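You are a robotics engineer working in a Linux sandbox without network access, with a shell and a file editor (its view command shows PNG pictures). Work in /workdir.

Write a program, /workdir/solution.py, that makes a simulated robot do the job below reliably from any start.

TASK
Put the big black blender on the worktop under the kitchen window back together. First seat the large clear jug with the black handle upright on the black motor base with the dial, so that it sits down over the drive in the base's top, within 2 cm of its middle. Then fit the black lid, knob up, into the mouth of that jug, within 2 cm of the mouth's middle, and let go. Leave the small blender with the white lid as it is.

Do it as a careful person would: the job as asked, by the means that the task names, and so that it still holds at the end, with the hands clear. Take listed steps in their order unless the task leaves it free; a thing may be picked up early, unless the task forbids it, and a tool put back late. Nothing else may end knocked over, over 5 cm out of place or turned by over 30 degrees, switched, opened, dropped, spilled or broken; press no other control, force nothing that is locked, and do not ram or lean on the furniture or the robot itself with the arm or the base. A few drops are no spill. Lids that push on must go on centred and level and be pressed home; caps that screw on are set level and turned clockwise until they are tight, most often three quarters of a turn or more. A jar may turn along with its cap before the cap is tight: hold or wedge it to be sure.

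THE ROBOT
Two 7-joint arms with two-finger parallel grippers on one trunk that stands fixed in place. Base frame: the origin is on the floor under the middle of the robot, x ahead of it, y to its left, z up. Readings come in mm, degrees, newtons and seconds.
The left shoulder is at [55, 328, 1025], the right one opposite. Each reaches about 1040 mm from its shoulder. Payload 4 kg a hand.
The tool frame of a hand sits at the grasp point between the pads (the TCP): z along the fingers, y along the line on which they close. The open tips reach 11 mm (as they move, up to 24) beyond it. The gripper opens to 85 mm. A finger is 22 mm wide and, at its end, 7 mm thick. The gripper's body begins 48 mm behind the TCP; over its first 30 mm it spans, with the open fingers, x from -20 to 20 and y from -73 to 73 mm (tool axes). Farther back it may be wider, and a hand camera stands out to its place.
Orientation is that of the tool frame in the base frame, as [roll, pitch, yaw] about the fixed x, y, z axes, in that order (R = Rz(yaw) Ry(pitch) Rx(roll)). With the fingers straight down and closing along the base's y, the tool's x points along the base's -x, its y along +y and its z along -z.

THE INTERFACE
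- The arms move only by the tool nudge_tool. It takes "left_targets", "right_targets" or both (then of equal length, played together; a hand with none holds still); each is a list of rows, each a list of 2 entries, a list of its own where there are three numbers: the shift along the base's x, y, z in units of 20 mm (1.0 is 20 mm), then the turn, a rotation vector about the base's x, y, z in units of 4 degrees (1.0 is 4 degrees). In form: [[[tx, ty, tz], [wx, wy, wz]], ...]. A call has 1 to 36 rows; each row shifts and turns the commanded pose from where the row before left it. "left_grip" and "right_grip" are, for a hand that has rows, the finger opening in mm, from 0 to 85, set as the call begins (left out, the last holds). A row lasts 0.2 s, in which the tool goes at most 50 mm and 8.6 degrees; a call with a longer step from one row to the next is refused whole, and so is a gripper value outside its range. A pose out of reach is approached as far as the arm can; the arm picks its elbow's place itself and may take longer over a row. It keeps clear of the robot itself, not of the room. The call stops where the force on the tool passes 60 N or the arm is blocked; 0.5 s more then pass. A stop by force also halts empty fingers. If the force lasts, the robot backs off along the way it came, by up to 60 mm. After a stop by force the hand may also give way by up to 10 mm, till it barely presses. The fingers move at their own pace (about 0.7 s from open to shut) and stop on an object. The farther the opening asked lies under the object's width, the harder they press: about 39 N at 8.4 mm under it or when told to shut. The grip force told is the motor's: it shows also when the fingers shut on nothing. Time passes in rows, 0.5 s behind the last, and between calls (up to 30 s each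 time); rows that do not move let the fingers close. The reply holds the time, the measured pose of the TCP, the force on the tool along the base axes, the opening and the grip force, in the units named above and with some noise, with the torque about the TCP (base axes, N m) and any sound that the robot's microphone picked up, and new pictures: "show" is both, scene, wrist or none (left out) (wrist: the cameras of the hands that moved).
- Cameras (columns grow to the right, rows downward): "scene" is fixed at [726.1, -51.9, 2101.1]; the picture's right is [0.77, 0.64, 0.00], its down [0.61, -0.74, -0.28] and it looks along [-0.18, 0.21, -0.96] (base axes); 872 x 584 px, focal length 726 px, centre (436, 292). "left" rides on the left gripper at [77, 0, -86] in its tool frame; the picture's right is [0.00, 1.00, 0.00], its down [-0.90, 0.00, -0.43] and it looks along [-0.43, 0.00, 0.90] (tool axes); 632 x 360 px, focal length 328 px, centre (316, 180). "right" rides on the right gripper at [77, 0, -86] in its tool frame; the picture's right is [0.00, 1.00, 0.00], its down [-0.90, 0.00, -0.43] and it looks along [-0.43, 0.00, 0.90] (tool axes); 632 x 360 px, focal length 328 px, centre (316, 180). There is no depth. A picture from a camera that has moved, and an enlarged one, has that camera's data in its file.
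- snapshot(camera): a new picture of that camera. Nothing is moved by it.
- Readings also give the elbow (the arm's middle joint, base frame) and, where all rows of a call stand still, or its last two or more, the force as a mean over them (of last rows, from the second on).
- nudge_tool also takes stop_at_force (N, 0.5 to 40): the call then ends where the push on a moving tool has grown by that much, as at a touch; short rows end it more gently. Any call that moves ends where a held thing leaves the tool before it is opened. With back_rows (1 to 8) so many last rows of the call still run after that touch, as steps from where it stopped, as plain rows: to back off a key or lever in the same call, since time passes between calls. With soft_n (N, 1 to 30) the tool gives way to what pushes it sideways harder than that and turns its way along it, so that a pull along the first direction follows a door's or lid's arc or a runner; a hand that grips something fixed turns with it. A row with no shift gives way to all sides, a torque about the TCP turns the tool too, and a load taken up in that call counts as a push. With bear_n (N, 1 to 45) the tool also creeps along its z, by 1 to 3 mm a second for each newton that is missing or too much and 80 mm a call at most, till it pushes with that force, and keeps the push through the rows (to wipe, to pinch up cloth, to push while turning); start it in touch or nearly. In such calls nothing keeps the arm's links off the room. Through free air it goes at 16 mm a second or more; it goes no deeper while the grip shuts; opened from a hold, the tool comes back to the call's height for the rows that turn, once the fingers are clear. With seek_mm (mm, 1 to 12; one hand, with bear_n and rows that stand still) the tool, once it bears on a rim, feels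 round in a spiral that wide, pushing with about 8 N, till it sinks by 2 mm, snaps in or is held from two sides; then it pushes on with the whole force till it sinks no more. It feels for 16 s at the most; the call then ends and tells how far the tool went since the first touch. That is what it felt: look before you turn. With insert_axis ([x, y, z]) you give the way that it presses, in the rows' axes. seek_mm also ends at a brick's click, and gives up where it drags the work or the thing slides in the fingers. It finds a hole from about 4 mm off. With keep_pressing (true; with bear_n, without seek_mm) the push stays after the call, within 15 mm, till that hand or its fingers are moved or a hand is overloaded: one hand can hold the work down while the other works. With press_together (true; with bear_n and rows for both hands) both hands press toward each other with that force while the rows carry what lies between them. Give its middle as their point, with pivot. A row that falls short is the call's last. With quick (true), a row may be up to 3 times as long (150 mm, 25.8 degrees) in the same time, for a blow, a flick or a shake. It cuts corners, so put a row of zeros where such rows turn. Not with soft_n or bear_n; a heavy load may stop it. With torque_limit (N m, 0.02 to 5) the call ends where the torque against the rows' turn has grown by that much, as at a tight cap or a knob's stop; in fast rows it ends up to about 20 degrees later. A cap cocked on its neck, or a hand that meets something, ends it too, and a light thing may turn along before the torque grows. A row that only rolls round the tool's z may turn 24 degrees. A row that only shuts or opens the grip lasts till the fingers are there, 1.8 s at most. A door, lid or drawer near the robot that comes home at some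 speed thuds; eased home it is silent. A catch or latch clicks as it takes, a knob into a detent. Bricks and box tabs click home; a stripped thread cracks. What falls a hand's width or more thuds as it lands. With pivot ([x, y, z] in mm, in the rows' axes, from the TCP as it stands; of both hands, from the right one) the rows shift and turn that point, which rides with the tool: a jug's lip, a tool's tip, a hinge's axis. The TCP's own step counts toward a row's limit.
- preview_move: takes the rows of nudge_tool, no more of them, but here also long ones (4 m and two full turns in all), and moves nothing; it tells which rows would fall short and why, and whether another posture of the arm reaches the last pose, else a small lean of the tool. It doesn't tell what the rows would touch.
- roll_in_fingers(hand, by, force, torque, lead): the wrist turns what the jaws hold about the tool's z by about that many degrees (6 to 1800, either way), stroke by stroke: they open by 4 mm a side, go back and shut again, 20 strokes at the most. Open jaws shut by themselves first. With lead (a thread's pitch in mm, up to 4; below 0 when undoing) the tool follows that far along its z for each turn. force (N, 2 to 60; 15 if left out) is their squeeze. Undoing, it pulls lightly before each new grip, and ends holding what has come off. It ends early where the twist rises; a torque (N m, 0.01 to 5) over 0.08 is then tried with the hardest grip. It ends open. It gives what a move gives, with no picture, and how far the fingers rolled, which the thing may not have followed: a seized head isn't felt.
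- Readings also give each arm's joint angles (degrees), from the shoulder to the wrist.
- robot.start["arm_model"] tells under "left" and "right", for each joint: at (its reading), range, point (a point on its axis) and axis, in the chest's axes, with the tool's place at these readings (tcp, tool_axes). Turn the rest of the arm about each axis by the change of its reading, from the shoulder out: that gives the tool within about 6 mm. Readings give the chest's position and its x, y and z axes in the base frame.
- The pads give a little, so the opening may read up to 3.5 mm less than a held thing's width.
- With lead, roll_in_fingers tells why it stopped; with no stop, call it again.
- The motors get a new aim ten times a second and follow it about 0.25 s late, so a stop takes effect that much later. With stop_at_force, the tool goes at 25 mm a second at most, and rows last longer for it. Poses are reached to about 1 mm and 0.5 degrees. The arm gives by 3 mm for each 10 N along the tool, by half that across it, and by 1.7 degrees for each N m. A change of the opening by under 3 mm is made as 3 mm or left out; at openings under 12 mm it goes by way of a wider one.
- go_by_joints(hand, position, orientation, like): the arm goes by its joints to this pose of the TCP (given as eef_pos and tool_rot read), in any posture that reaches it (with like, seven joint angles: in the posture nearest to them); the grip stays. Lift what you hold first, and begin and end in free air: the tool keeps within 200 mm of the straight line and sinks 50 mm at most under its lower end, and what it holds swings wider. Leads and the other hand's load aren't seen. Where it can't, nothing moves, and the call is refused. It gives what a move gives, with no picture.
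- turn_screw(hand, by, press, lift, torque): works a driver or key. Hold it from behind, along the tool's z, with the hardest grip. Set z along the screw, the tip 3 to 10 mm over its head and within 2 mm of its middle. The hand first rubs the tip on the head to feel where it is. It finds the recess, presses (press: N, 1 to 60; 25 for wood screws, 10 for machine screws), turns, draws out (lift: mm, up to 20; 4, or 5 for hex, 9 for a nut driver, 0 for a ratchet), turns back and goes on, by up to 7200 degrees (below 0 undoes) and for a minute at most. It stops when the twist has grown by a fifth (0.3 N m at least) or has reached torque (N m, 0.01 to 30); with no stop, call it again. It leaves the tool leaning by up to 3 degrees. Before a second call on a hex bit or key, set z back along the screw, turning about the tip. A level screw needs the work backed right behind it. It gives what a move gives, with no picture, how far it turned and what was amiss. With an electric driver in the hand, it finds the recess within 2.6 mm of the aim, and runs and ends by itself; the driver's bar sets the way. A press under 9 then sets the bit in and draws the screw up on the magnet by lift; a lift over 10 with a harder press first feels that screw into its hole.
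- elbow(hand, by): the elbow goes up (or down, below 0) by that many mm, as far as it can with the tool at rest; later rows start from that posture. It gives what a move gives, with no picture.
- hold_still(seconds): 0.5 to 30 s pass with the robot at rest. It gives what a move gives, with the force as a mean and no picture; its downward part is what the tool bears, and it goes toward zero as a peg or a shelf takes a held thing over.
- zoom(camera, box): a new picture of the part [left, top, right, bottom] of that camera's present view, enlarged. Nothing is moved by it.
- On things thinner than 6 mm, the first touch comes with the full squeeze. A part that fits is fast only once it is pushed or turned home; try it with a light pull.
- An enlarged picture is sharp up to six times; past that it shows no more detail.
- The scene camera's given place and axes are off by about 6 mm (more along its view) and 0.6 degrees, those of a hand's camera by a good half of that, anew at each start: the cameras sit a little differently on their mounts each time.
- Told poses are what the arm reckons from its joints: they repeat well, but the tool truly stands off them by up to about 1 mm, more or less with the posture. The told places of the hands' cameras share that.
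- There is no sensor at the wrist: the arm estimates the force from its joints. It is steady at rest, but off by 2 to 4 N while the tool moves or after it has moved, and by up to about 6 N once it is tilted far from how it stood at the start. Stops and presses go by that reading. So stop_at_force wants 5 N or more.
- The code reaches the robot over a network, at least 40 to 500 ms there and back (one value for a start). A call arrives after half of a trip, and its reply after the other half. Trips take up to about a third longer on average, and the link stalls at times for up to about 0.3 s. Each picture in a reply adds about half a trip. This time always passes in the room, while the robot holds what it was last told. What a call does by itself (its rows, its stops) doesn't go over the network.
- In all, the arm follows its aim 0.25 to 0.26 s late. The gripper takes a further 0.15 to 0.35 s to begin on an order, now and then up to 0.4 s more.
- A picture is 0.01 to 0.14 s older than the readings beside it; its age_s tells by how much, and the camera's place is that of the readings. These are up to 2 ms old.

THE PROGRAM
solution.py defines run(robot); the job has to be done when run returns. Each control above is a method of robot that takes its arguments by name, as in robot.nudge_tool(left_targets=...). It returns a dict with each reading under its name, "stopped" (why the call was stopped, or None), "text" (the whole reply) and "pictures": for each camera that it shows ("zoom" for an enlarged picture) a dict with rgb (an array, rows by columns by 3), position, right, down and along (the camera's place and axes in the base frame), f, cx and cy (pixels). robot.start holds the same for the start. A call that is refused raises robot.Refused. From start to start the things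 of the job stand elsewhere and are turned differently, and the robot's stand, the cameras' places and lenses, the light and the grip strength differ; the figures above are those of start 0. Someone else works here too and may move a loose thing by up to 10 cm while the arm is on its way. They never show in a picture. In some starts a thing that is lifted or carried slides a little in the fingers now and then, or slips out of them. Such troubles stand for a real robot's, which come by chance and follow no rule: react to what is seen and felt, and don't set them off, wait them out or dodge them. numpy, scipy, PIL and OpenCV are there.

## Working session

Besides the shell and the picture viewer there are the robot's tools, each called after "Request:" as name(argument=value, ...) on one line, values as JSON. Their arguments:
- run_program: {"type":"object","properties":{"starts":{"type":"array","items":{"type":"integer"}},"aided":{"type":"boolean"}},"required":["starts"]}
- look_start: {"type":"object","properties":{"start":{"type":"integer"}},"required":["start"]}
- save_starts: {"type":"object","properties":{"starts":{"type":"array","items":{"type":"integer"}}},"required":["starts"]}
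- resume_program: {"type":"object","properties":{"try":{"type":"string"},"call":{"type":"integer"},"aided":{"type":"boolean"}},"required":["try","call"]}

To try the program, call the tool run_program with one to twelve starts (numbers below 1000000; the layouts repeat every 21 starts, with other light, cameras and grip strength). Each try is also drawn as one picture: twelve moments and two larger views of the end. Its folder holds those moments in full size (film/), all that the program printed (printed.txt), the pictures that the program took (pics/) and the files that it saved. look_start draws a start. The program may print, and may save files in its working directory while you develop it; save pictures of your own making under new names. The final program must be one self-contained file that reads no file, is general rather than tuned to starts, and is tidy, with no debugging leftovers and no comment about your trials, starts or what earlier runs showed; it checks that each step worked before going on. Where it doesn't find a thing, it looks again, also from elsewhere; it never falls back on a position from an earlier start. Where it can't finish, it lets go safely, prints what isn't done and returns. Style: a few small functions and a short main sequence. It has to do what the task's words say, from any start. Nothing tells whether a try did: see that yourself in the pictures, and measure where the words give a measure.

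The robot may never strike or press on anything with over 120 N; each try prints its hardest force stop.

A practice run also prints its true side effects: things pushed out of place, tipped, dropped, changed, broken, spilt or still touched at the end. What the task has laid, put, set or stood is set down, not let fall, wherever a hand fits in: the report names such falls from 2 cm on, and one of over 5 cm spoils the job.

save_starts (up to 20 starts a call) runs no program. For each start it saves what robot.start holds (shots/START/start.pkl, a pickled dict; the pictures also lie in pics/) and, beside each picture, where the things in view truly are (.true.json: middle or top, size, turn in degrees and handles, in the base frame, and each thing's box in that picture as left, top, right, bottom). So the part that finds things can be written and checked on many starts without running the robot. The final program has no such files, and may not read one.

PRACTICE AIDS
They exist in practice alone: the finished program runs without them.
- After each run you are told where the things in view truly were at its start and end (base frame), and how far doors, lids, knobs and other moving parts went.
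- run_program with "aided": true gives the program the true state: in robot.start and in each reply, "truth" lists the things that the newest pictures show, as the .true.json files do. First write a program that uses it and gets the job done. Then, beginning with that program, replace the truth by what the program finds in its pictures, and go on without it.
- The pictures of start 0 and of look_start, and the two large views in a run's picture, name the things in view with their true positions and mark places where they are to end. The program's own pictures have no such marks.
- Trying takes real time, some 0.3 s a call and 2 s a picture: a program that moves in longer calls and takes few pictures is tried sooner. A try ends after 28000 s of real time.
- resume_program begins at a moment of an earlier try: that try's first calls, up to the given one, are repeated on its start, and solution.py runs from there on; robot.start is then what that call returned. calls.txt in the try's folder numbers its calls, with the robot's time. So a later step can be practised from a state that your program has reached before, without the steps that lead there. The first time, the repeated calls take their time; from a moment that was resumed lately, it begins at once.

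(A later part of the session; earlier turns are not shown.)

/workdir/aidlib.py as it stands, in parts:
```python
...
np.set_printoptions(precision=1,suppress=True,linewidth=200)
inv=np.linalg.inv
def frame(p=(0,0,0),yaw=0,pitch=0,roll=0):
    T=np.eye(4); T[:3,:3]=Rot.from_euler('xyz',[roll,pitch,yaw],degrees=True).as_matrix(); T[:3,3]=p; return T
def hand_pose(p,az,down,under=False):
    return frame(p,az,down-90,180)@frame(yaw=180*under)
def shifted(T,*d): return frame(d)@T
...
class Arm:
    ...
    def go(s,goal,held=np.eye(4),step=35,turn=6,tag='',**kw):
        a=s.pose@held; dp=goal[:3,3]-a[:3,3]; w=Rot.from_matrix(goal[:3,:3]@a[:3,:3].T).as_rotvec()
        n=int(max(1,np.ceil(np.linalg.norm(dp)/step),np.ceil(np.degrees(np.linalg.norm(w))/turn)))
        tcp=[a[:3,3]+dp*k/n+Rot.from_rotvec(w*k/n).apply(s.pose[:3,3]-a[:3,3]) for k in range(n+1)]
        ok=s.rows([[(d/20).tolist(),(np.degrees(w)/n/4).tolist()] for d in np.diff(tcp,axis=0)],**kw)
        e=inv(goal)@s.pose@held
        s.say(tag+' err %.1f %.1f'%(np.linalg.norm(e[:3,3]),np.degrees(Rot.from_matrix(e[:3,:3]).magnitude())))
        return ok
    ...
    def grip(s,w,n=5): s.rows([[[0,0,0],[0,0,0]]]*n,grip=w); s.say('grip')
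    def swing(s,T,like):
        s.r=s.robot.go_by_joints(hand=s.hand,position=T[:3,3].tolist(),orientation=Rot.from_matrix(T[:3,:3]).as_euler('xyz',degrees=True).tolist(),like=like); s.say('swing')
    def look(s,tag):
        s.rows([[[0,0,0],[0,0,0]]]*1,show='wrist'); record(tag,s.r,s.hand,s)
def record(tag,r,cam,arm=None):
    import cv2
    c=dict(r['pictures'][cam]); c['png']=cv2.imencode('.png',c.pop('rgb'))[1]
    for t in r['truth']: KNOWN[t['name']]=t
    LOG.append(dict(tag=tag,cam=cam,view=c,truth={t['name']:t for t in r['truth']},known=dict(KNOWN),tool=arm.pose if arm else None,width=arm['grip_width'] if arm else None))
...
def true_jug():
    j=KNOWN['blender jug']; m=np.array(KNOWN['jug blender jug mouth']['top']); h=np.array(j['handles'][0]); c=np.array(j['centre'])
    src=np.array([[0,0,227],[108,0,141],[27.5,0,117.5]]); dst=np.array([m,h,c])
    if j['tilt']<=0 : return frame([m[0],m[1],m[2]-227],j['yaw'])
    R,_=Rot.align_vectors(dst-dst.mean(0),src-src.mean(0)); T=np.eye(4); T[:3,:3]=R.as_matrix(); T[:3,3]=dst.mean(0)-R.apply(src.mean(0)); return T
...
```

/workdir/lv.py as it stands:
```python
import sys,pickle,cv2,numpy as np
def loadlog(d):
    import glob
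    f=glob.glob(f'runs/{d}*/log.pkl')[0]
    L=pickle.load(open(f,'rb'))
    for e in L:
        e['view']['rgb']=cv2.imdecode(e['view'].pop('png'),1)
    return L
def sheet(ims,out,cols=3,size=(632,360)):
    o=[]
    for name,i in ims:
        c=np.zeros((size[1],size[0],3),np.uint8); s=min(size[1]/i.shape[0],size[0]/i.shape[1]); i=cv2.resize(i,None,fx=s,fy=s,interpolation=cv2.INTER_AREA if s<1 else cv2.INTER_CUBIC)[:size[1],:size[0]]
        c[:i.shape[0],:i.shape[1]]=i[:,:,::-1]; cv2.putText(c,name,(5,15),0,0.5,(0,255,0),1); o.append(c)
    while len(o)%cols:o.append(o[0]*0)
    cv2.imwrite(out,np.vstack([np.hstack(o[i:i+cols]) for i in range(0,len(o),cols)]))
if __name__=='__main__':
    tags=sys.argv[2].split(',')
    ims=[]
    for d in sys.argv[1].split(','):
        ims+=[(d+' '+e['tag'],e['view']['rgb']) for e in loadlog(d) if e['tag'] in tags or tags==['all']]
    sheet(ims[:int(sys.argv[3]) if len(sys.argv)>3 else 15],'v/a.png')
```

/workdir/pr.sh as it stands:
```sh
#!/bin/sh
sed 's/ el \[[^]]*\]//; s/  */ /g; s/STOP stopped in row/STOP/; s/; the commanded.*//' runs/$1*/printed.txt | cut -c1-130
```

Request:
run_program(starts=[2,5,11,19], aided=true)

```text
start 2: the program ran to its end; ended at 151 s after 73 calls; force stops 0; side effects: none; picture: runs/014_start2/film.png
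truly, at the start (base frame, mm): blender jug middle [436.0, 271.0, 1043.0], turned -90.0 degrees; jug blender base top [680.0, 425.0, 1080.0], turned -90.0 degrees; blender lid middle [450.0, 488.0, 946.0], turned 89.0 degrees; jug blender jug mouth top [436.0, 298.0, 1152.0], turned -90.0 degrees; jug blender paddle middle [436.0, 298.0, 943.0], turned to 0.0 degrees (shut 0.0, open 360.0); dishwasher tablet middle [251.0, 572.0, 937.0], turned 1.0 degrees; dishwasher tablet dish middle [268.0, 586.0, 935.0], turned 0.0 degrees; jug blender speed dial middle [578.0, 425.0, 985.0], turned to 0.0 degrees (shut 0.0, open 120.0); strawberry middle [476.0, 644.0, 944.0], turned -88.0 degrees; strawberry middle [517.0, 643.0, 944.0], turned -93.0 degrees; blender cup middle [610.0, 250.0, 1138.0], turned -90.0 degrees; strawberry dish middle [500.0, 660.0, 936.0], turned -90.0 degrees; cup lid middle [610.0, 250.0, 1213.0], turned -90.0 degrees; strawberry middle [476.0, 695.0, 944.0], turned -89.0 degrees; personal blender middle [610.0, 250.0, 1004.0], turned -90.0 degrees; air fryer heat dial middle [557.0, -45.0, 1189.0], turned to 0.0 degrees (shut 0.0, open 210.0)
truly, at the end (base frame, mm): blender jug middle [708.0, 425.0, 1198.0], turned 0.0 degrees; jug blender base top [680.0, 425.0, 1080.0], turned -90.0 degrees; blender lid middle [680.0, 424.0, 1328.0], turned 180.0 degrees; jug blender jug mouth top [680.0, 424.0, 1307.0], turned 0.0 degrees; cup lid middle [610.0, 250.0, 1213.0], turned -90.0 degrees; blender cup middle [610.0, 250.0, 1138.0], turned -90.0 degrees; personal blender paddle middle [610.0, 250.0, 1093.0], turned to 0.0 degrees (shut 0.0, open 360.0); air fryer left start button middle [564.0, 80.0, 1189.0], slid to -0.0 (shut 0.0, open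 2.0); jug blender paddle middle [680.0, 424.0, 1098.0], turned to -0.7 degrees (shut 0.0, open 360.0); air fryer right start button middle [564.0, -170.0, 1189.0], slid to -0.0 (shut 0.0, open 2.0); personal blender mix button middle [558.0, 250.0, 1000.0], slid to -0.0 (shut 0.0, open 2.0); personal blender middle [610.0, 250.0, 1004.0], turned -90.0 degrees; air fryer heat dial middle [557.0, -45.0, 1189.0], turned to 0.0 degrees (shut 0.0, open 210.0); jug blender speed dial middle [578.0, 425.0, 985.0], turned to 0.0 degrees (shut 0.0, open 120.0); jug blender middle [680.0, 425.0, 1006.0], turned -90.0 degrees
truly, parts that move: jug blender paddle turns from 0 (shut) to 360 (open) degrees: 0 at the start, -0.7 to 0 on the way, -0.7 at the end; jug blender speed dial turns from 0 (shut) to 120 (open) degrees: 0 at the start, 0 to 0 on the way, 0 at the end; air fryer heat dial turns from 0 (shut) to 210 (open) degrees: 0 at the start, 0 to 0 on the way, 0 at the end; air fryer right basket slides from 0 (shut) to 200 (open) mm: 0 at the start, 0 to 0 on the way, 0 at the end; salad spinner crank turns from 0 (shut) to 360 (open) degrees: -0 at the start, -0 to -0 on the way, -0 at the end; air fryer right start button slides from 0 (shut) to 2 (open) mm: -0 at the start, -0 to -0 on the way, -0 at the end; air fryer left start button slides from 0 (shut) to 2 (open) mm: -0 at the start, -0 to -0 on the way, -0 at the end; personal blender paddle turns from 0 (shut) to 360 (open) degrees: 0 at the start, 0 to 0 on the way, 0 at the end
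2.0, 0.7, 0.7] w 36.5
114.0 l  err 0.8 0.1 [446. 491. 995.] q [ 69 -79  76 122  44  41  34] el [ -77  718 1114] F [-2.2, -0.1, -1.3] w 36.5
   TRUE blender lid [450.0, 488.0, 976.0] yaw 89.0 tilt 0 [955.0, 997.0] 
STOP stopped in row 8 (left hand): the arm was blocked (forearm on something outside); the commanded pose is now the measured one
117.9 l up err 12.8 0.7 [ 444.  488. 1182.] q [ 70 -64  57 102  27  59  29] el [ -59  687 1214] F [-1.3, 0.2, -0.7] w 36.5
121.9 l high err 0.8 0.2 [ 428.  376. 1371.] q [-14  -4 -48  77  58  97 -77] el [  28  330 1444] F [-1.6, 0.0, 3.4] w 36.5
   TRUE blender lid [429.0, 379.0, 1353.0] yaw 180.0 tilt 0 [1331.0, 1374.0] 
125.4 l  err 0.9 0.2 [ 548.  380. 1372.] q [ -7  16 -51  62  75 102 -77] el [ 166  351 1431] F [-3.0, -1.7, 1.5] w 36.5
128.8 l above err 0.4 0.2 [ 677.  385. 1372.] q [  6  35 -44  33  89 102 -64] el [ 295  312 1374] F [-3.2, 0.4, 3.9] w 36.5
   TRUE blender lid [680.0, 389.0, 1353.0] yaw -180.0 tilt 0 [1332.0, 1374.0] 
132.2 l  err 0.3 0.3 [ 677.  391. 1358.] q [  3  34 -46  33  85 101 -66] el [ 292  325 1376] F [-0.9, 0.1, 1.3] w 36.5
   TRUE blender lid [679.0, 393.0, 1340.0] yaw 180.0 tilt 5 [1312.0, 1367.0] 
136.1 l  err 0.8 0.3 [ 678.  425. 1355.] q [ -3  32 -47  37  82  98 -66] el [ 281  348 1382] F [-1.5, -1.7, 1.6] w 36.5
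   TRUE blender lid [680.0, 427.0, 1337.0] yaw 180.0 tilt 5 [1309.0, 1364.0] 
   TRUE blender jug [708.0, 425.0, 1198.0] yaw 0.0 tilt 0 [1080.0, 1315.0] [680.0, 424.0, 1307.0]
139.3 l  err 1.0 0.2 [ 676.  421. 1350.] q [ -3  31 -46  43  84  97 -69] el [ 274  347 1386] F [-1.6, -1.0, 1.9] w 36.5
STOP stopped in row 5 (left hand): the force on the tool changed by as much as was asked; the commanded pose now lies on the row's line, as far along as the tool got
141.3 l press err 8.4 0.1 [ 676.  420. 1347.] q [ -3  31 -46  45  84  96 -70] el [ 272  348 1388] F [-2.1, -1.0, 3.9] w 36.5
   TRUE blender lid [679.0, 425.0, 1328.0] yaw 180.0 tilt 0 [1307.0, 1349.0] 
144.8 l grip [ 677.  421. 1347.] q [ -3  31 -46  44  84  96 -70] el [ 274  348 1387] F [-3.5, -0.9, 4.3] w 47.7
146.6 l  err 0.8 0.1 [ 647.  377. 1377.] q [  5  30 -44  39  85 103 -67] el [ 266  319 1391] F [-2.7, -0.1, 3.0] w 47.7
149.3 l  err 0.6 0.6 [ 567.  318. 1377.] q [ 10  22 -44  52  82 110 -77] el [ 215  310 1415] F [-0.1, 1.1, 3.8] w 47.7
   TRUE blender lid [680.0, 424.0, 1328.0] yaw 180.0 tilt 0 [1307.0, 1349.0] 
   TRUE blender jug [708.0, 425.0, 1198.0] yaw 0.0 tilt 0 [1080.0, 1315.0] [680.0, 424.0, 1307.0]

start 5: the program ran to its end; ended at 146 s after 73 calls; force stops 0; side effects: none; picture: runs/014_start5/film.png
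truly, at the start (base frame, mm): blender jug middle [548.0, -105.0, 1043.0], turned -90.0 degrees; jug blender base top [830.0, 425.0, 1080.0], turned -90.0 degrees; blender lid middle [566.0, 333.0, 946.0], turned -68.0 degrees; jug blender jug mouth top [548.0, -78.0, 1152.0], turned -90.0 degrees; dishwasher tablet middle [401.0, 572.0, 937.0], turned 1.0 degrees; dishwasher tablet dish middle [418.0, 586.0, 935.0], turned 0.0 degrees; jug blender paddle middle [548.0, -78.0, 943.0], turned to 0.0 degrees (shut 0.0, open 360.0); air fryer right start button middle [714.0, -170.0, 1189.0], slid to -0.0 (shut 0.0, open 2.0); jug blender speed dial middle [728.0, 425.0, 985.0], turned to 0.0 degrees (shut 0.0, open 120.0); blender cup middle [760.0, 250.0, 1138.0], turned -90.0 degrees; cup lid middle [760.0, 250.0, 1213.0], turned -90.0 degrees; personal blender middle [760.0, 250.0, 1004.0], turned -90.0 degrees; strawberry middle [626.0, 644.0, 944.0], turned -88.0 degrees; air fryer heat dial middle [707.0, -45.0, 1189.0], turned to 0.0 degrees (shut 0.0, open 210.0)
truly, at the end (base frame, mm): blender jug middle [856.0, 426.0, 1198.0], turned 0.0 degrees; jug blender base top [830.0, 425.0, 1080.0], turned -90.0 degrees; blender lid middle [830.0, 426.0, 1328.0], turned -1.0 degrees; jug blender jug mouth top [829.0, 426.0, 1307.0], turned 0.0 degrees; cup lid middle [760.0, 250.0, 1213.0], turned -90.0 degrees; blender cup middle [760.0, 250.0, 1138.0], turned -90.0 degrees; personal blender paddle middle [760.0, 250.0, 1093.0], turned to 0.0 degrees (shut 0.0, open 360.0); jug blender paddle middle [829.0, 426.0, 1098.0], turned to -0.7 degrees (shut 0.0, open 360.0); personal blender mix button middle [708.0, 250.0, 1000.0], slid to -0.0 (shut 0.0, open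 2.0); personal blender middle [760.0, 250.0, 1004.0], turned -90.0 degrees; jug blender speed dial middle [728.0, 425.0, 985.0], turned to 0.0 degrees (shut 0.0, open 120.0); jug blender middle [830.0, 425.0, 1006.0], turned -90.0 degrees; air fryer heat dial middle [707.0, -45.0, 1189.0], turned to 0.0 degrees (shut 0.0, open 210.0)
truly, parts that move: jug blender paddle turns from 0 (shut) to 360 (open) degrees: 0 at the start, -0.9 to 0 on the way, -0.7 at the end; air fryer right start button slides from 0 (shut) to 2 (open) mm: -0 at the start, -0 to -0 on the way, -0 at the end; jug blender speed dial turns from 0 (shut) to 120 (open) degrees: 0 at the start, 0 to 0 on the way, 0 at the end; air fryer heat dial turns from 0 (shut) to 210 (open) degrees: 0 at the start, 0 to 0 on the way, 0 at the end; air fryer left start button slides from 0 (shut) to 2 (open) mm: -0 at the start, -0 to -0 on the way, -0 at the end; air fryer right basket slides from 0 (shut) to 200 (open) mm: 0 at the start, 0 to 0 on the way, 0 at the end; air fryer left basket slides from 0 (shut) to 200 (open) mm: 0 at the start, 0 to 0 on the way, 0 at the end; personal blender paddle turns from 0 (shut) to 360 (open) degrees: 0 at the start, 0 to 0 on the way, 0 at the end
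 170] el [ 205  548 1355] F [-0.2, 3.2, 0.0] w 60.1
110.7 l grip [563. 336. 963.] q [ 120  -39  149  132 -102   48  171] el [ 205  547 1355] F [0.1, 3.1, 0.3] w 36.3
112.2 l  err 0.5 0.1 [562. 336. 993.] q [118 -33 148 131 -99  48 163] el [ 184  522 1378] F [-0.1, 4.3, -2.0] w 36.3
   TRUE blender lid [567.0, 333.0, 976.0] yaw -68.0 tilt 0 [955.0, 997.0] 
115.7 l up err 0.9 0.1 [ 562.  335. 1194.] q [107  -6 141 113 -77  62 111] el [  87  360 1444] F [0.9, 3.4, -1.5] w 36.3
118.9 l high err 1.5 0.4 [ 575.  379. 1369.] q [ 78  46 136  90 -54  53  16] el [ 138   33 1313] F [0.7, 2.1, -2.3] w 36.3
   TRUE blender lid [579.0, 382.0, 1352.0] yaw -1.0 tilt 0 [1331.0, 1374.0] 
122.0 l  err 0.5 0.3 [ 695.  384. 1370.] q [ 58  48 120  72 -57  54   6] el [ 237   70 1305] F [0.8, 3.2, -2.5] w 36.3
125.3 l above err 1.1 0.2 [ 825.  389. 1370.] q [ 34  51 108  41 -59  60 -12] el [ 343  154 1282] F [1.1, 1.5, -2.2] w 36.3
   TRUE blender lid [829.0, 390.0, 1353.0] yaw -1.0 tilt 0 [1332.0, 1374.0] 
128.5 l  err 0.5 0.4 [ 825.  394. 1357.] q [ 33  51 107  42 -62  61 -12] el [ 343  160 1286] F [-0.4, 2.7, -2.2] w 36.3
   TRUE blender lid [829.0, 394.0, 1339.0] yaw -1.0 tilt 5 [1312.0, 1366.0] 
132.1 l  err 0.9 0.2 [ 824.  427. 1354.] q [ 31  50 105  44 -62  59  -9] el [ 347  173 1290] F [0.7, 2.1, -2.7] w 36.3
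   TRUE blender lid [829.0, 428.0, 1336.0] yaw 0.0 tilt 5 [1309.0, 1363.0] 
   TRUE blender jug [856.0, 426.0, 1198.0] yaw 0.0 tilt 0 [1080.0, 1315.0] [829.0, 426.0, 1307.0]
135.3 l  err 1.2 0.3 [ 825.  423. 1348.] q [ 35  53 108  49 -63  55  -4] el [ 346  149 1275] F [0.3, 1.9, -1.1] w 36.3
STOP stopped in row 6 (left hand): the force on the tool changed by as much as was asked; the commanded pose now lies on the row's line, as far along as the tool got
137.3 l press err 9.2 0.4 [ 825.  424. 1345.] q [ 35  53 107  51 -63  53  -4] el [ 344  145 1274] F [0.1, 2.6, -0.4] w 36.3
   TRUE blender lid [830.0, 426.0, 1328.0] yaw -1.0 tilt 0 [1307.0, 1349.0] 
140.6 l grip [ 825.  423. 1346.] q [ 35  53 107  50 -63  54  -4] el [ 345  148 1275] F [-1.0, 2.8, -1.6] w 48.0
142.3 l  err 0.5 0.1 [ 777.  393. 1365.] q [ 44  50 111  57 -59  55  -2] el [ 303  112 1291] F [1.0, 2.8, -1.2] w 48.0
144.8 l  err 0.7 0.2 [ 697.  334. 1365.] q [ 62  51 121  71 -55  56   0] el [ 229   47 1286] F [0.9, 2.4, -1.0] w 47.6
   TRUE blender lid [830.0, 426.0, 1328.0] yaw -1.0 tilt 0 [1307.0, 1349.0] 
   TRUE blender jug [856.0, 426.0, 1198.0] yaw 0.0 tilt 0 [1080.0, 1315.0] [829.0, 426.0, 1307.0]

start 11: the program ran to its end; ended at 172 s after 83 calls; force stops 0; side effects: none; picture: runs/014_start11/film.png
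truly, at the start (base frame, mm): blender jug middle [517.0, 31.0, 1043.0], turned -90.0 degrees; jug blender base top [730.0, 525.0, 1080.0], turned -90.0 degrees; blender lid middle [472.0, 504.0, 946.0], turned -166.0 degrees; jug blender jug mouth top [517.0, 58.0, 1152.0], turned -90.0 degrees; personal blender mix button middle [608.0, 350.0, 1000.0], slid to -0.0 (shut 0.0, open 2.0); blender cup middle [660.0, 350.0, 1138.0], turned -90.0 degrees; cup lid middle [660.0, 350.0, 1213.0], turned -90.0 degrees; personal blender middle [660.0, 350.0, 1004.0], turned -90.0 degrees; paper towel roll middle [670.0, -500.0, 1073.0], turned -90.0 degrees; jug blender speed dial middle [628.0, 525.0, 985.0], turned to 0.0 degrees (shut 0.0, open 120.0); jug blender paddle middle [517.0, 58.0, 943.0], turned to 0.0 degrees (shut 0.0, open 360.0); air fryer heat dial middle [607.0, 55.0, 1189.0], turned to 0.0 degrees (shut 0.0, open 210.0); paper towel stand middle [670.0, -500.0, 1082.0], turned -90.0 degrees; dishwasher tablet middle [301.0, 672.0, 937.0], turned 1.0 degrees; air fryer left basket middle [701.0, 151.0, 1002.0], slid to 0.0 (shut 0.0, open 200.0); dishwasher tablet dish middle [318.0, 686.0, 935.0], turned 0.0 degrees
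truly, at the end (base frame, mm): blender jug middle [757.0, 516.0, 1202.0], turned 1.0 degrees; jug blender base top [730.0, 525.0, 1080.0], turned -90.0 degrees; blender lid middle [725.0, 512.0, 1338.0], turned -91.0 degrees; jug blender jug mouth top [730.0, 525.0, 1311.0], turned 1.0 degrees; cup lid middle [660.0, 350.0, 1213.0], turned -90.0 degrees; blender cup middle [660.0, 350.0, 1138.0], turned -90.0 degrees; personal blender paddle middle [660.0, 350.0, 1093.0], turned to 0.0 degrees (shut 0.0, open 360.0); jug blender paddle middle [730.0, 508.0, 1102.0], turned to -0.2 degrees (shut 0.0, open 360.0); personal blender mix button middle [608.0, 350.0, 1000.0], slid to -0.0 (shut 0.0, open 2.0); personal blender middle [660.0, 350.0, 1004.0], turned -90.0 degrees; air fryer heat dial middle [607.0, 55.0, 1189.0], turned to 0.0 degrees (shut 0.0, open 210.0); jug blender speed dial middle [628.0, 525.0, 985.0], turned to 0.0 degrees (shut 0.0, open 120.0); jug blender middle [730.0, 525.0, 1006.0], turned -90.0 degrees; air fryer right start button middle [614.0, -70.0, 1189.0], slid to -0.0 (shut 0.0, open 2.0)
truly, parts that move: personal blender mix button slides from 0 (shut) to 2 (open) mm: -0 at the start, -0 to -0 on the way, -0 at the end; jug blender speed dial turns from 0 (shut) to 120 (open) degrees: 0 at the start, 0 to 0 on the way, 0 at the end; jug blender paddle turns from 0 (shut) to 360 (open) degrees: 0 at the start, -0.9 to 0 on the way, -0.2 at the end; air fryer heat dial turns from 0 (shut) to 210 (open) degrees: 0 at the start, 0 to 0 on the way, 0 at the end; air fryer left basket slides from 0 (shut) to 200 (open) mm: 0 at the start, 0 to 0 on the way, 0 at the end; air fryer right start button slides from 0 (shut) to 2 (open)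 mm: -0 at the start, -0 to -0 on the way, -0 at the end; air fryer left start button slides from 0 (shut) to 2 (open) mm: -0 at the start, -0 to -0 on the way, -0 at the end; personal blender paddle turns from 0 (shut) to 360 (open) degrees: 0 at the start, 0 to 0 on the way, 0 at the end
5] el [ -61  729 1080] F [-0.8, -0.5, 3.0] w 59.6
134.0 l grip [469. 508. 965.] q [ 72 -84  78 122  56  39  25] el [ -62  729 1077] F [0.1, -0.2, 1.5] w 36.1
135.4 l  err 0.7 0.1 [468. 509. 995.] q [ 72 -81  74 120  52  42  25] el [ -61  727 1096] F [-2.3, 3.1, 0.9] w 36.1
   TRUE blender lid [472.0, 506.0, 976.0] yaw -164.0 tilt 0 [955.0, 997.0] 
139.2 l up err 1.3 0.0 [ 469.  507. 1195.] q [ 74 -65  55 100  34  59  22] el [ -38  697 1207] F [-1.6, 2.0, -0.2] w 36.1
142.7 l high err 1.7 0.2 [ 478.  459. 1376.] q [ 18 -10   3  83  52  73 -59] el [  -5  356 1440] F [-0.5, 2.6, 0.8] w 36.1
   TRUE blender lid [480.0, 462.0, 1358.0] yaw -89.0 tilt 0 [1336.0, 1379.0] 
146.2 l  err 0.3 0.1 [ 597.  463. 1377.] q [ 15   6   7  68  46  68 -54] el [ 106  324 1443] F [-0.1, 2.2, 2.2] w 36.1
149.8 l above err 0.9 0.2 [ 727.  467. 1378.] q [  9  27   8  38  39  72 -45] el [ 251  305 1399] F [-0.7, 2.0, 0.1] w 36.1
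   TRUE blender lid [728.0, 471.0, 1358.0] yaw -90.0 tilt 4 [1331.0, 1386.0] 
152.9 l  err 1.9 0.2 [ 727.  472. 1365.] q [  6  27   6  38  34  71 -45] el [ 248  316 1401] F [0.8, 2.9, 2.7] w 36.1
   TRUE blender lid [729.0, 474.0, 1346.0] yaw -90.0 tilt 3 [1320.0, 1372.0] 
156.8 l  err 2.6 0.5 [ 725.  506. 1364.] q [  1  26   6  39  31  69 -42] el [ 245  331 1403] F [-2.4, -1.4, 4.9] w 36.1
   TRUE blender lid [727.0, 508.0, 1344.0] yaw -90.0 tilt 3 [1317.0, 1371.0] 
   TRUE blender jug [761.0, 516.0, 1201.0] yaw 0.0 tilt 5 [1076.0, 1327.0] [737.0, 525.0, 1312.0]
160.1 l  err 5.5 1.1 [ 726.  505. 1360.] q [  6  25   8  46  38  64 -47] el [ 236  319 1407] F [0.3, 4.2, 10.4] w 36.1
STOP stopped in row 5 (left hand): the force on the tool changed by as much as was asked; the commanded pose now lies on the row's line, as far along as the tool got
161.9 l press err 11.6 0.4 [ 725.  507. 1360.] q [  6  24   9  47  38  64 -47] el [ 234  318 1408] F [-0.6, 2.0, 3.2] w 36.1
   TRUE blender lid [727.0, 507.0, 1342.0] yaw -89.0 tilt 5 [1313.0, 1371.0] 
165.4 l grip [ 725.  506. 1360.] q [  6  24   9  47  38  64 -47] el [ 234  318 1408] F [-0.3, 1.8, 2.1] w 47.6
167.3 l  err 1.0 0.0 [ 687.  470. 1388.] q [ 11  20   9  48  41  69 -49] el [ 203  307 1420] F [-0.8, 2.6, 1.1] w 47.6
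170.0 l  err 0.9 0.2 [ 607.  409. 1389.] q [ 23  10   8  62  51  74 -60] el [ 126  308 1440] F [-0.9, 1.3, 2.1] w 47.6
   TRUE blender lid [725.0, 512.0, 1338.0] yaw -91.0 tilt 11 [1303.0, 1374.0] 
   TRUE blender jug [757.0, 516.0, 1202.0] yaw 1.0 tilt 5 [1079.0, 1325.0] [730.0, 525.0, 1311.0]

start 19: the program ran to its end; ended at 133 s after 73 calls; force stops 0; side effects: none; picture: runs/014_start19/film.png
truly, at the start (base frame, mm): blender jug middle [568.0, 297.0, 1043.0], turned -90.0 degrees; jug blender base top [780.0, 475.0, 1080.0], turned -90.0 degrees; blender lid middle [563.0, 526.0, 946.0], turned 99.0 degrees; jug blender jug mouth top [568.0, 324.0, 1152.0], turned -90.0 degrees; jug blender paddle middle [568.0, 324.0, 943.0], turned to 0.0 degrees (shut 0.0, open 360.0); blender cup middle [710.0, 300.0, 1138.0], turned -90.0 degrees; dishwasher tablet middle [351.0, 622.0, 937.0], turned 1.0 degrees; cup lid middle [710.0, 300.0, 1213.0], turned -90.0 degrees; dishwasher tablet dish middle [368.0, 636.0, 935.0], turned 0.0 degrees; air fryer left start button middle [664.0, 130.0, 1189.0], slid to -0.0 (shut 0.0, open 2.0); personal blender middle [710.0, 300.0, 1004.0], turned -90.0 degrees; jug blender speed dial middle [678.0, 475.0, 985.0], turned to 0.0 degrees (shut 0.0, open 120.0); paper towel roll middle [720.0, -550.0, 1073.0], turned -90.0 degrees; air fryer heat dial middle [657.0, 5.0, 1189.0], turned to 0.0 degrees (shut 0.0, open 210.0); paper towel stand middle [720.0, -550.0, 1082.0], turned -90.0 degrees; jug blender middle [780.0, 475.0, 1006.0], turned -90.0 degrees
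truly, at the end (base frame, mm): blender jug middle [806.0, 474.0, 1198.0], turned 0.0 degrees; blender lid middle [779.0, 474.0, 1328.0], turned 90.0 degrees; jug blender jug mouth top [779.0, 474.0, 1307.0], turned 0.0 degrees; cup lid middle [710.0, 300.0, 1213.0], turned -90.0 degrees; blender cup middle [710.0, 300.0, 1138.0], turned -90.0 degrees; personal blender paddle middle [710.0, 300.0, 1093.0], turned to 0.0 degrees (shut 0.0, open 360.0); air fryer left start button middle [664.0, 130.0, 1189.0], slid to -0.0 (shut 0.0, open 2.0); jug blender paddle middle [779.0, 474.0, 1098.0], turned to 0.3 degrees (shut 0.0, open 360.0); personal blender mix button middle [658.0, 300.0, 1000.0], slid to -0.0 (shut 0.0, open 2.0); personal blender middle [710.0, 300.0, 1004.0], turned -90.0 degrees; jug blender speed dial middle [678.0, 475.0, 985.0], turned to 0.0 degrees (shut 0.0, open 120.0); jug blender middle [780.0, 475.0, 1006.0], turned -90.0 degrees; air fryer heat dial middle [657.0, 5.0, 1189.0], turned to 0.0 degrees (shut 0.0, open 210.0); air fryer right start button middle [664.0, -120.0, 1189.0], slid to -0.0 (shut 0.0, open 2.0)
truly, parts that move: jug blender paddle turns from 0 (shut) to 360 (open) degrees: 0 at the start, -0.1 to 0.3 on the way, 0.3 at the end; air fryer left start button slides from 0 (shut) to 2 (open) mm: -0 at the start, -0 to -0 on the way, -0 at the end; jug blender speed dial turns from 0 (shut) to 120 (open) degrees: 0 at the start, 0 to 0 on the way, 0 at the end; air fryer heat dial turns from 0 (shut) to 210 (open) degrees: 0 at the start, 0 to 0 on the way, 0 at the end; air fryer right start button slides from 0 (shut) to 2 (open) mm: -0 at the start, -0 to -0 on the way, -0 at the end; personal blender paddle turns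 from 0 (shut) to 360 (open) degrees: 0 at the start, 0 to 0 on the way, 0 at the end; personal blender mix button slides from 0 (shut) to 2 (open) mm: -0 at the start, -0 to -0 on the way, -0 at the end; air fryer left basket slides from 0 (shut) to 200 (open) mm: 0 at the start, 0 to 0 on the way, 0 at the end
-166] el [ 236  307 1406] F [0.0, 1.6, 1.0] w 59.9
101.0 l grip [560. 524. 966.] q [   9   25   16  133  134   38 -166] el [ 235  307 1407] F [0.0, 1.3, 1.0] w 36.4
103.0 l  err 1.1 0.4 [560. 524. 995.] q [  11   20   18  131  128   33 -158] el [ 202  309 1420] F [-0.3, 1.8, -0.7] w 36.4
   TRUE blender lid [563.0, 527.0, 976.0] yaw 99.0 tilt 0 [954.0, 997.0] 
106.3 l up err 0.6 0.0 [ 560.  524. 1195.] q [ 23  -1  26 109  63  36 -79] el [  58  338 1446] F [0.3, 1.3, 0.2] w 36.4
108.7 l high err 0.7 0.2 [ 526.  427. 1372.] q [ 31  -9  16  83  47  65 -51] el [   9  367 1441] F [1.5, 1.2, -0.2] w 36.4
   TRUE blender lid [529.0, 430.0, 1352.0] yaw 91.0 tilt 0 [1331.0, 1374.0] 
111.7 l  err 0.4 0.3 [ 645.  432. 1373.] q [ 24   8  22  67  34  56 -41] el [ 115  312 1442] F [-0.2, 1.4, -0.2] w 36.4
114.8 l above err 0.7 0.2 [ 776.  435. 1372.] q [ 13  30  24  36  16  63 -30] el [ 266  288 1389] F [0.7, 1.0, -0.2] w 36.4
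   TRUE blender lid [779.0, 438.0, 1353.0] yaw 90.0 tilt 0 [1331.0, 1374.0] 
117.5 l  err 1.4 0.3 [ 776.  441. 1360.] q [ 10  29  22  36  12  63 -31] el [ 265  299 1391] F [0.7, 0.8, 0.5] w 36.4
   TRUE blender lid [779.0, 442.0, 1339.0] yaw 91.0 tilt 5 [1312.0, 1367.0] 
120.8 l  err 0.5 0.3 [ 776.  476. 1357.] q [  6  29  21  37  10  61 -27] el [ 266  314 1392] F [-0.8, 0.4, 1.0] w 36.4
   TRUE blender lid [780.0, 476.0, 1337.0] yaw 91.0 tilt 5 [1309.0, 1364.0] 
   TRUE blender jug [806.0, 474.0, 1198.0] yaw 0.0 tilt 0 [1080.0, 1315.0] [779.0, 474.0, 1307.0]
123.6 l  err 1.4 0.5 [ 774.  472. 1351.] q [ 10  27  24  45  15  55 -28] el [ 252  301 1398] F [1.7, 1.4, -1.7] w 36.4
STOP stopped in row 6 (left hand): the force on the tool changed by as much as was asked; the commanded pose now lies on the row's line, as far along as the tool got
125.3 l press err 8.7 0.5 [ 774.  472. 1348.] q [ 11  27  24  46  16  54 -29] el [ 248  300 1400] F [1.3, 1.8, 1.0] w 36.4
   TRUE blender lid [778.0, 474.0, 1328.0] yaw 90.0 tilt 0 [1307.0, 1350.0] 
128.4 l grip [ 775.  472. 1348.] q [ 11  27  24  45  15  55 -29] el [ 251  300 1399] F [0.2, 1.6, -0.4] w 47.5
129.9 l  err 0.6 0.0 [ 730.  445. 1378.] q [ 16  21  25  49  20  58 -31] el [ 209  292 1416] F [0.9, 1.6, 0.9] w 47.5
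132.0 l  err 0.6 0.1 [ 651.  384. 1378.] q [ 33  10  26  64  36  61 -45] el [ 125  295 1439] F [1.4, 1.3, 1.6] w 47.5
   TRUE blender lid [779.0, 474.0, 1328.0] yaw 90.0 tilt 0 [1307.0, 1349.0] 
   TRUE blender jug [806.0, 474.0, 1198.0] yaw 0.0 tilt 0 [1080.0, 1315.0] [779.0, 474.0, 1307.0]
```

```bash
cd /workdir && ./pr.sh 014_start11 | sed 's/q \[[^]]*\]//' | sed -n 6,62p; python3 lv.py 014_start5 high,hover,hoverzoom,down,free,seat1,seat2 12; python3 - <<'E'
from lv import *
L=loadlog('014_start5')
ims=[(e['tag'],e['view']['rgb']) for e in L if (e['tag'] in('high','hover','hoverzoom','free') and e['cam']=='right') or e['tag'] in ('seat1','seat2','lidpre','lidhigh','lidfront','lidabove','lidseated','lidfree')]
sheet(ims,'v/a.png')
E
```

```text
 TRUE blender jug [517.0, 31.0, 1043.0] yaw -90.0 tilt 0 [925.0, 1160.0] [517.0, 58.0, 1152.0]
 27.1 l far err 1.4 0.4 [ 411. 107. 1277.]  F [-2.3, 0.5, -0.8] w 50.4
 29.9 l pre err 0.9 0.2 [ 450. 49. 1197.]  F [-1.4, 1.9, -0.2] w 50.4
 34.0 l at err 1.1 0.1 [ 450. 48. 1148.]  F [-0.7, 0.9, -0.1] w 50.4
 38.1 l grip [ 450. 48. 1148.]  F [-0.9, 0.4, 0.6] w 5.6
 TRUE blender jug [514.0, 29.0, 1043.0] yaw -92.0 tilt 0 [925.0, 1160.0] [515.0, 56.0, 1152.0]
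 40.8 l lift err 0.7 0.9 [ 450. 49. 1167.]  F [-3.7, 0.5, -0.4] w 4.5
 TRUE blender jug [508.0, 27.0, 1046.0] yaw -93.0 tilt 3 [923.0, 1168.0] [516.0, 53.0, 1155.0]
 HELD [-198.3 -53.7 131.8] [-2.7 0.3 -0.9] [ 1.9 -9. -15. ]
 44.4 l up err 3.7 0.8 [ 412. 17. 1286.]  F [-1.4, 2.3, -5.7] w 4.8
 TRUE blender jug [477.0, 31.0, 1167.0] yaw -60.0 tilt 2 [1046.0, 1287.0] [466.0, 58.0, 1276.0]
 HELD [-199.2 -47.7 133.2] [-4.4 -0.1 -1.2] [ 2.8 -15. -16.6]
 50.1 l lane err 1.3 0.3 [ 474. 427. 1352.]  F [-1.9, 0.2, -3.6] w 3.1
 TRUE blender jug [492.0, 496.0, 1224.0] yaw 2.0 tilt 1 [1104.0, 1344.0] [467.0, 495.0, 1334.0]
 HELD [-210. -46.2 135.5] [-4.5 1.7 0.8] [ -1.5 -16.6 -26.8]
 55.1 l high err 4.2 0.8 [ 733. 428. 1363.]  F [-1.3, 2.9, -2.3] w 4.8
 TRUE blender jug [758.0, 470.0, 1220.0] yaw 0.0 tilt 13 [1089.0, 1350.0] [730.0, 494.0, 1326.0]
 HELD [-216.4 8.5 141.8] [-17.7 0.9 0.5] [ 2.1 -71.2 -36.1]
 59.6 r err 0.8 0.4 [ 330. 51. 1200.]  F [0.1, 3.8, 1.6] w 0.0
 66.7 r observe err 1.4 0.5 [ 546. 519. 1068.]  F [-0.7, 5.5, 1.4] w 0.0
 HELD [-216.6 5.2 141.6] [-17.1 1.1 0.7] [ 1.6 -67.9 -36.1]
 70.3 l err 2.6 0.5 [ 732. 421. 1345.]  F [-1.2, 1.9, -1.0] w 5.3
 72.3 l hover err 2.8 0.3 [ 733. 455. 1342.]  F [-2.1, 1.2, -1.6] w 5.3
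 HELD [-215.1 35. 140.5] [-23.9 0.9 0.8] [ 2.7 -97.6 -34.5]
 76.5 l err 2.1 0.5 [ 734. 451. 1341.]  F [-0.9, 0.6, -0.5] w 5.9
STOP 5 (left hand): the force on the tool changed by as much as was asked
 78.2 l down err 19.1 0.3 [ 733. 451. 1338.]  F [-0.3, 1.1, 0.7] w 5.6
 TRUE blender jug [757.0, 516.0, 1202.0] yaw 1.0 tilt 5 [1079.0, 1325.0] [729.0, 525.0, 1311.0]
 82.8 l grip [ 734. 451. 1337.]  F [-0.9, 1.2, 1.9] w 40.0
 84.7 l err 0.8 0.1 [ 734. 451. 1381.]  F [-1.6, 3.1, 3.1] w 40.0
 TRUE blender jug [759.0, 516.0, 1202.0] yaw 0.0 tilt 5 [1077.0, 1326.0] [733.0, 525.0, 1311.0]
 91.0 r err 1.2 0.2 [ 330. 51. 1200.]  F [0.3, 3.1, 2.6] w 0.0
 95.3 r err 1.4 0.3 [ 280. -331. 1281.]  F [1.4, 3.8, -0.9] w 0.0
 97.2 l err 0.8 0.2 [ 600. 440. 1361.]  F [-1.4, 1.6, 1.9] w 40.0
100.7 l err 1.1 0.2 [ 599. 395. 1360.]  F [0.4, 2.9, 1.9] w 40.0
104.2 l err 0.4 0.3 [ 445. 465. 1280.]  F [-0.9, 1.1, 3.4] w 40.0
plan 23.564093767302193 25 48 -28.718124653956124 357.5105670464511 672.2474593735028
 TRUE blender lid [472.0, 504.0, 946.0] yaw -166.0 tilt 0 [925.0, 967.0] 
108.1 l over err 0.8 0.4 [ 468. 505. 1164.]  F [-1.2, 1.9, 1.7] w 59.9
109.7 l pre err 1.2 0.2 [ 444. 520. 1047.]  F [0.2, 1.6, 2.9] w 59.9
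112.6 l err 1.2 0.5 [468. 505. 989.]  F [-2.7, 0.7, 2.7] w 59.9
114.5 l at err 0.9 0.4 [468. 506. 963.]  F [-0.9, 1.8, 3.0] w 59.9
118.2 l grip [469. 507. 963.]  F [-0.7, 1.7, 3.0] w 36.1
STOP 3 (left hand): the held thing left the tool
119.9 l err 0.8 0.0 [468. 506. 994.]  F [-2.9, 1.5, 0.1] w 24.9
 TRUE blender lid [472.0, 506.0, 946.0] yaw -164.0 tilt 0 [925.0, 967.0] 
LOST
plan 24.745969113346067 30 44 -30.718124653956124 373.98981598471596 685.2550127791067
 TRUE blender lid [472.0, 506.0, 946.0] yaw -164.0 tilt 0 [925.0, 967.0] 
123.7 l over err 1.2 0.2 [ 468. 507. 1165.]  F [0.3, 0.4, 1.9] w 59.6
125.3 l pre err 1.6 0.3 [ 447. 521. 1048.]  F [-0.7, 1.5, 2.4] w 59.6
128.2 l err 0.1 0.5 [469. 508. 990.]  F [-1.7, 0.9, 0.3] w 59.6
130.1 l at err 0.8 0.4 [469. 508. 965.]  F [-0.8, -0.5, 3.0] w 59.6
134.0 l grip [469. 508. 965.]  F [0.1, -0.2, 1.5] w 36.1
135.4 l err 0.7 0.1 [468. 509. 995.]  F [-2.3, 3.1, 0.9] w 36.1
 TRUE blender lid [472.0, 506.0, 976.0] yaw -164.0 tilt 0 [955.0, 997.0] 
139.2 l up err 1.3 0.0 [ 469. 507. 1195.]  F [-1.6, 2.0, -0.2] w 36.1
```

View /workdir/v/a.png

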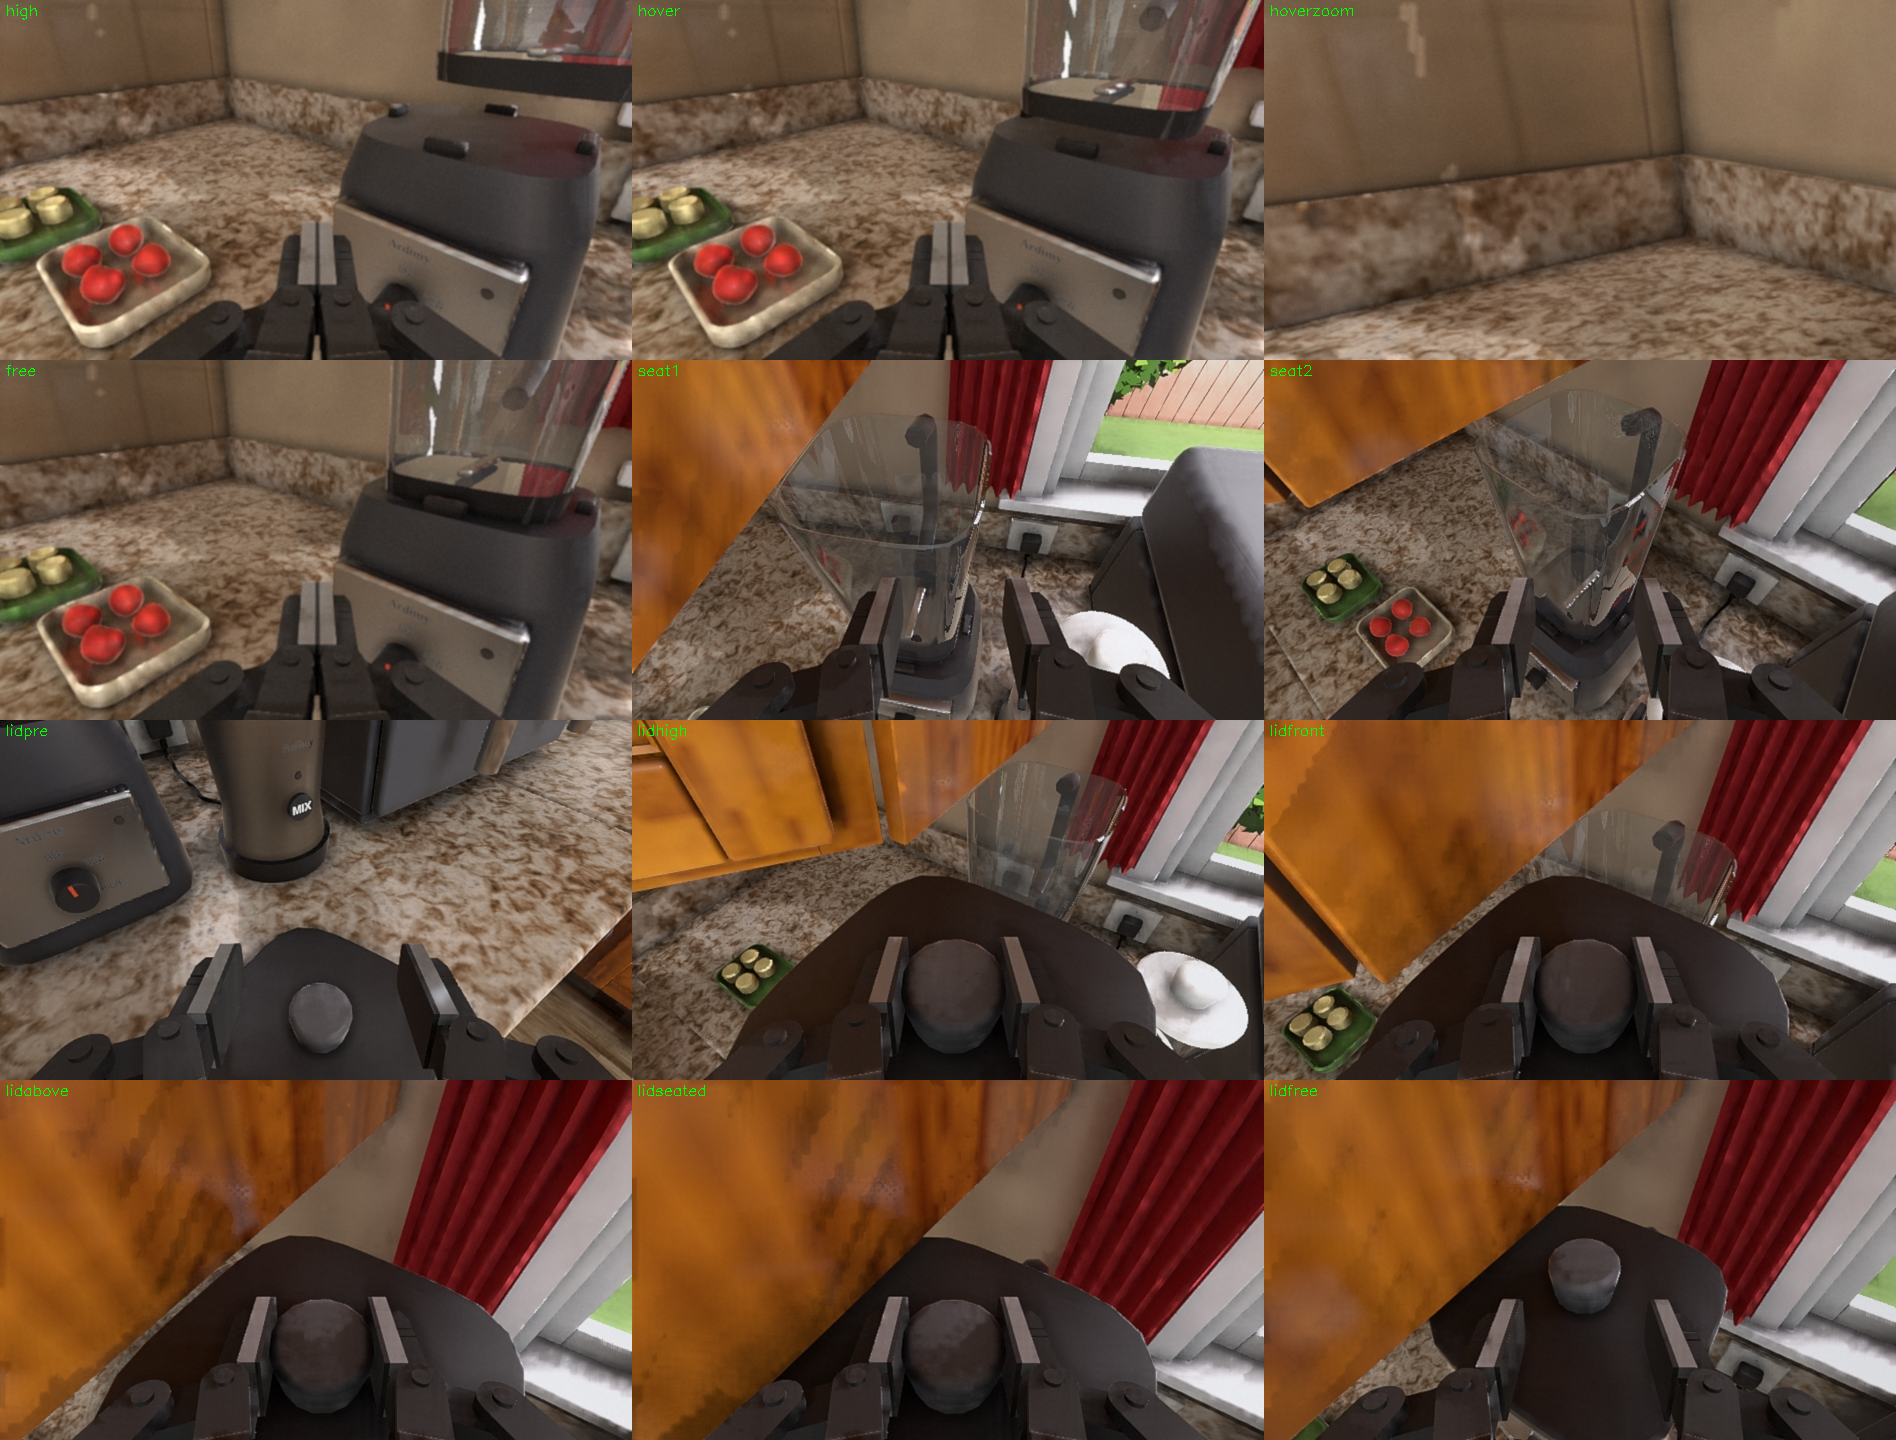

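```bash
cd /workdir && python3 - <<'E'
s=open('aidlib.py').read()
if 'OUT=' not in s:
    s=s.replace("inv=np.linalg.inv\n","inv=np.linalg.inv\nimport builtins\nOUT=open('out.txt','w')\ndef print(*a): builtins.print(*a,file=OUT,flush=True)\n")
open('aidlib.py','w').write(s)
E
cat > pr.sh <<'E'
#!/bin/sh
sed 's/ el \[[^]]*\]//; s/  */ /g; s/STOP stopped in row/STOP/; s/; the commanded.*//' runs/$1*/out.txt | cut -c1-130
E
cat > ex9.py <<'E'
def run(robot):
    try: job(robot)
    finally: pass
def job(robot):
    L=Arm(robot,'left'); record('start',robot.start,'scene'); L.say=lambda t:None
    T=L.pose; T[0,3]=270; T[2,3]=1200; L.go(T)
    L.swing(hand_pose([330,330,1330],0,30),[0,-20,0,110,0,40,0]); L.look('top')
    def note(tag):
        L.look('x'); h=inv(ref)@inv(L.pose)@true_jug(); m=(h@[10,-66,235,1])[:3]-[10,-66,235]
        print('%.1f'%L.r['clock'],tag,'slide',m,Rot.from_matrix(h[:3,:3]).as_euler('xyz',degrees=True),'w',L['grip_width'],L['gripper_force'],'Fz',L['force'][2]); return m[2]
    for rnd in range(4):
        jug=true_jug(); G=hand_pose([10,-66.5,222],0,35)
        L.go(shifted(jug@G,0,0,70),grip=50); L.look('p'); jug=true_jug()
        L.go(shifted(jug@G,0,0,50)); L.go(jug@G,step=10); L.grip(0); L.look('s'); ref=inv(L.pose)@true_jug(); P=L.pose; print('--- round',rnd)
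        seq=[('lift',0,10),('lift',0,25),('lift',0,45)]+[('still',0,45)]*5+[('side',80,45),('side',0,45)]*3+[('updown',0,140),('updown',0,45)]*2
        for tag,y,z in seq:
            L.go(shifted(P,0,y,z),step=25); d=note(tag)
            if d<-19: break
        L.go(shifted(P,0,0,-d+6),step=15); L.go(shifted(P,0,0,-10),step=3,stop_at_force=5); L.grip(50); L.go(shifted(L.pose,0,0,60)); L.look('e')
E
cat aidlib.py ex9.py > solution.py
```

```text
(no output)
```

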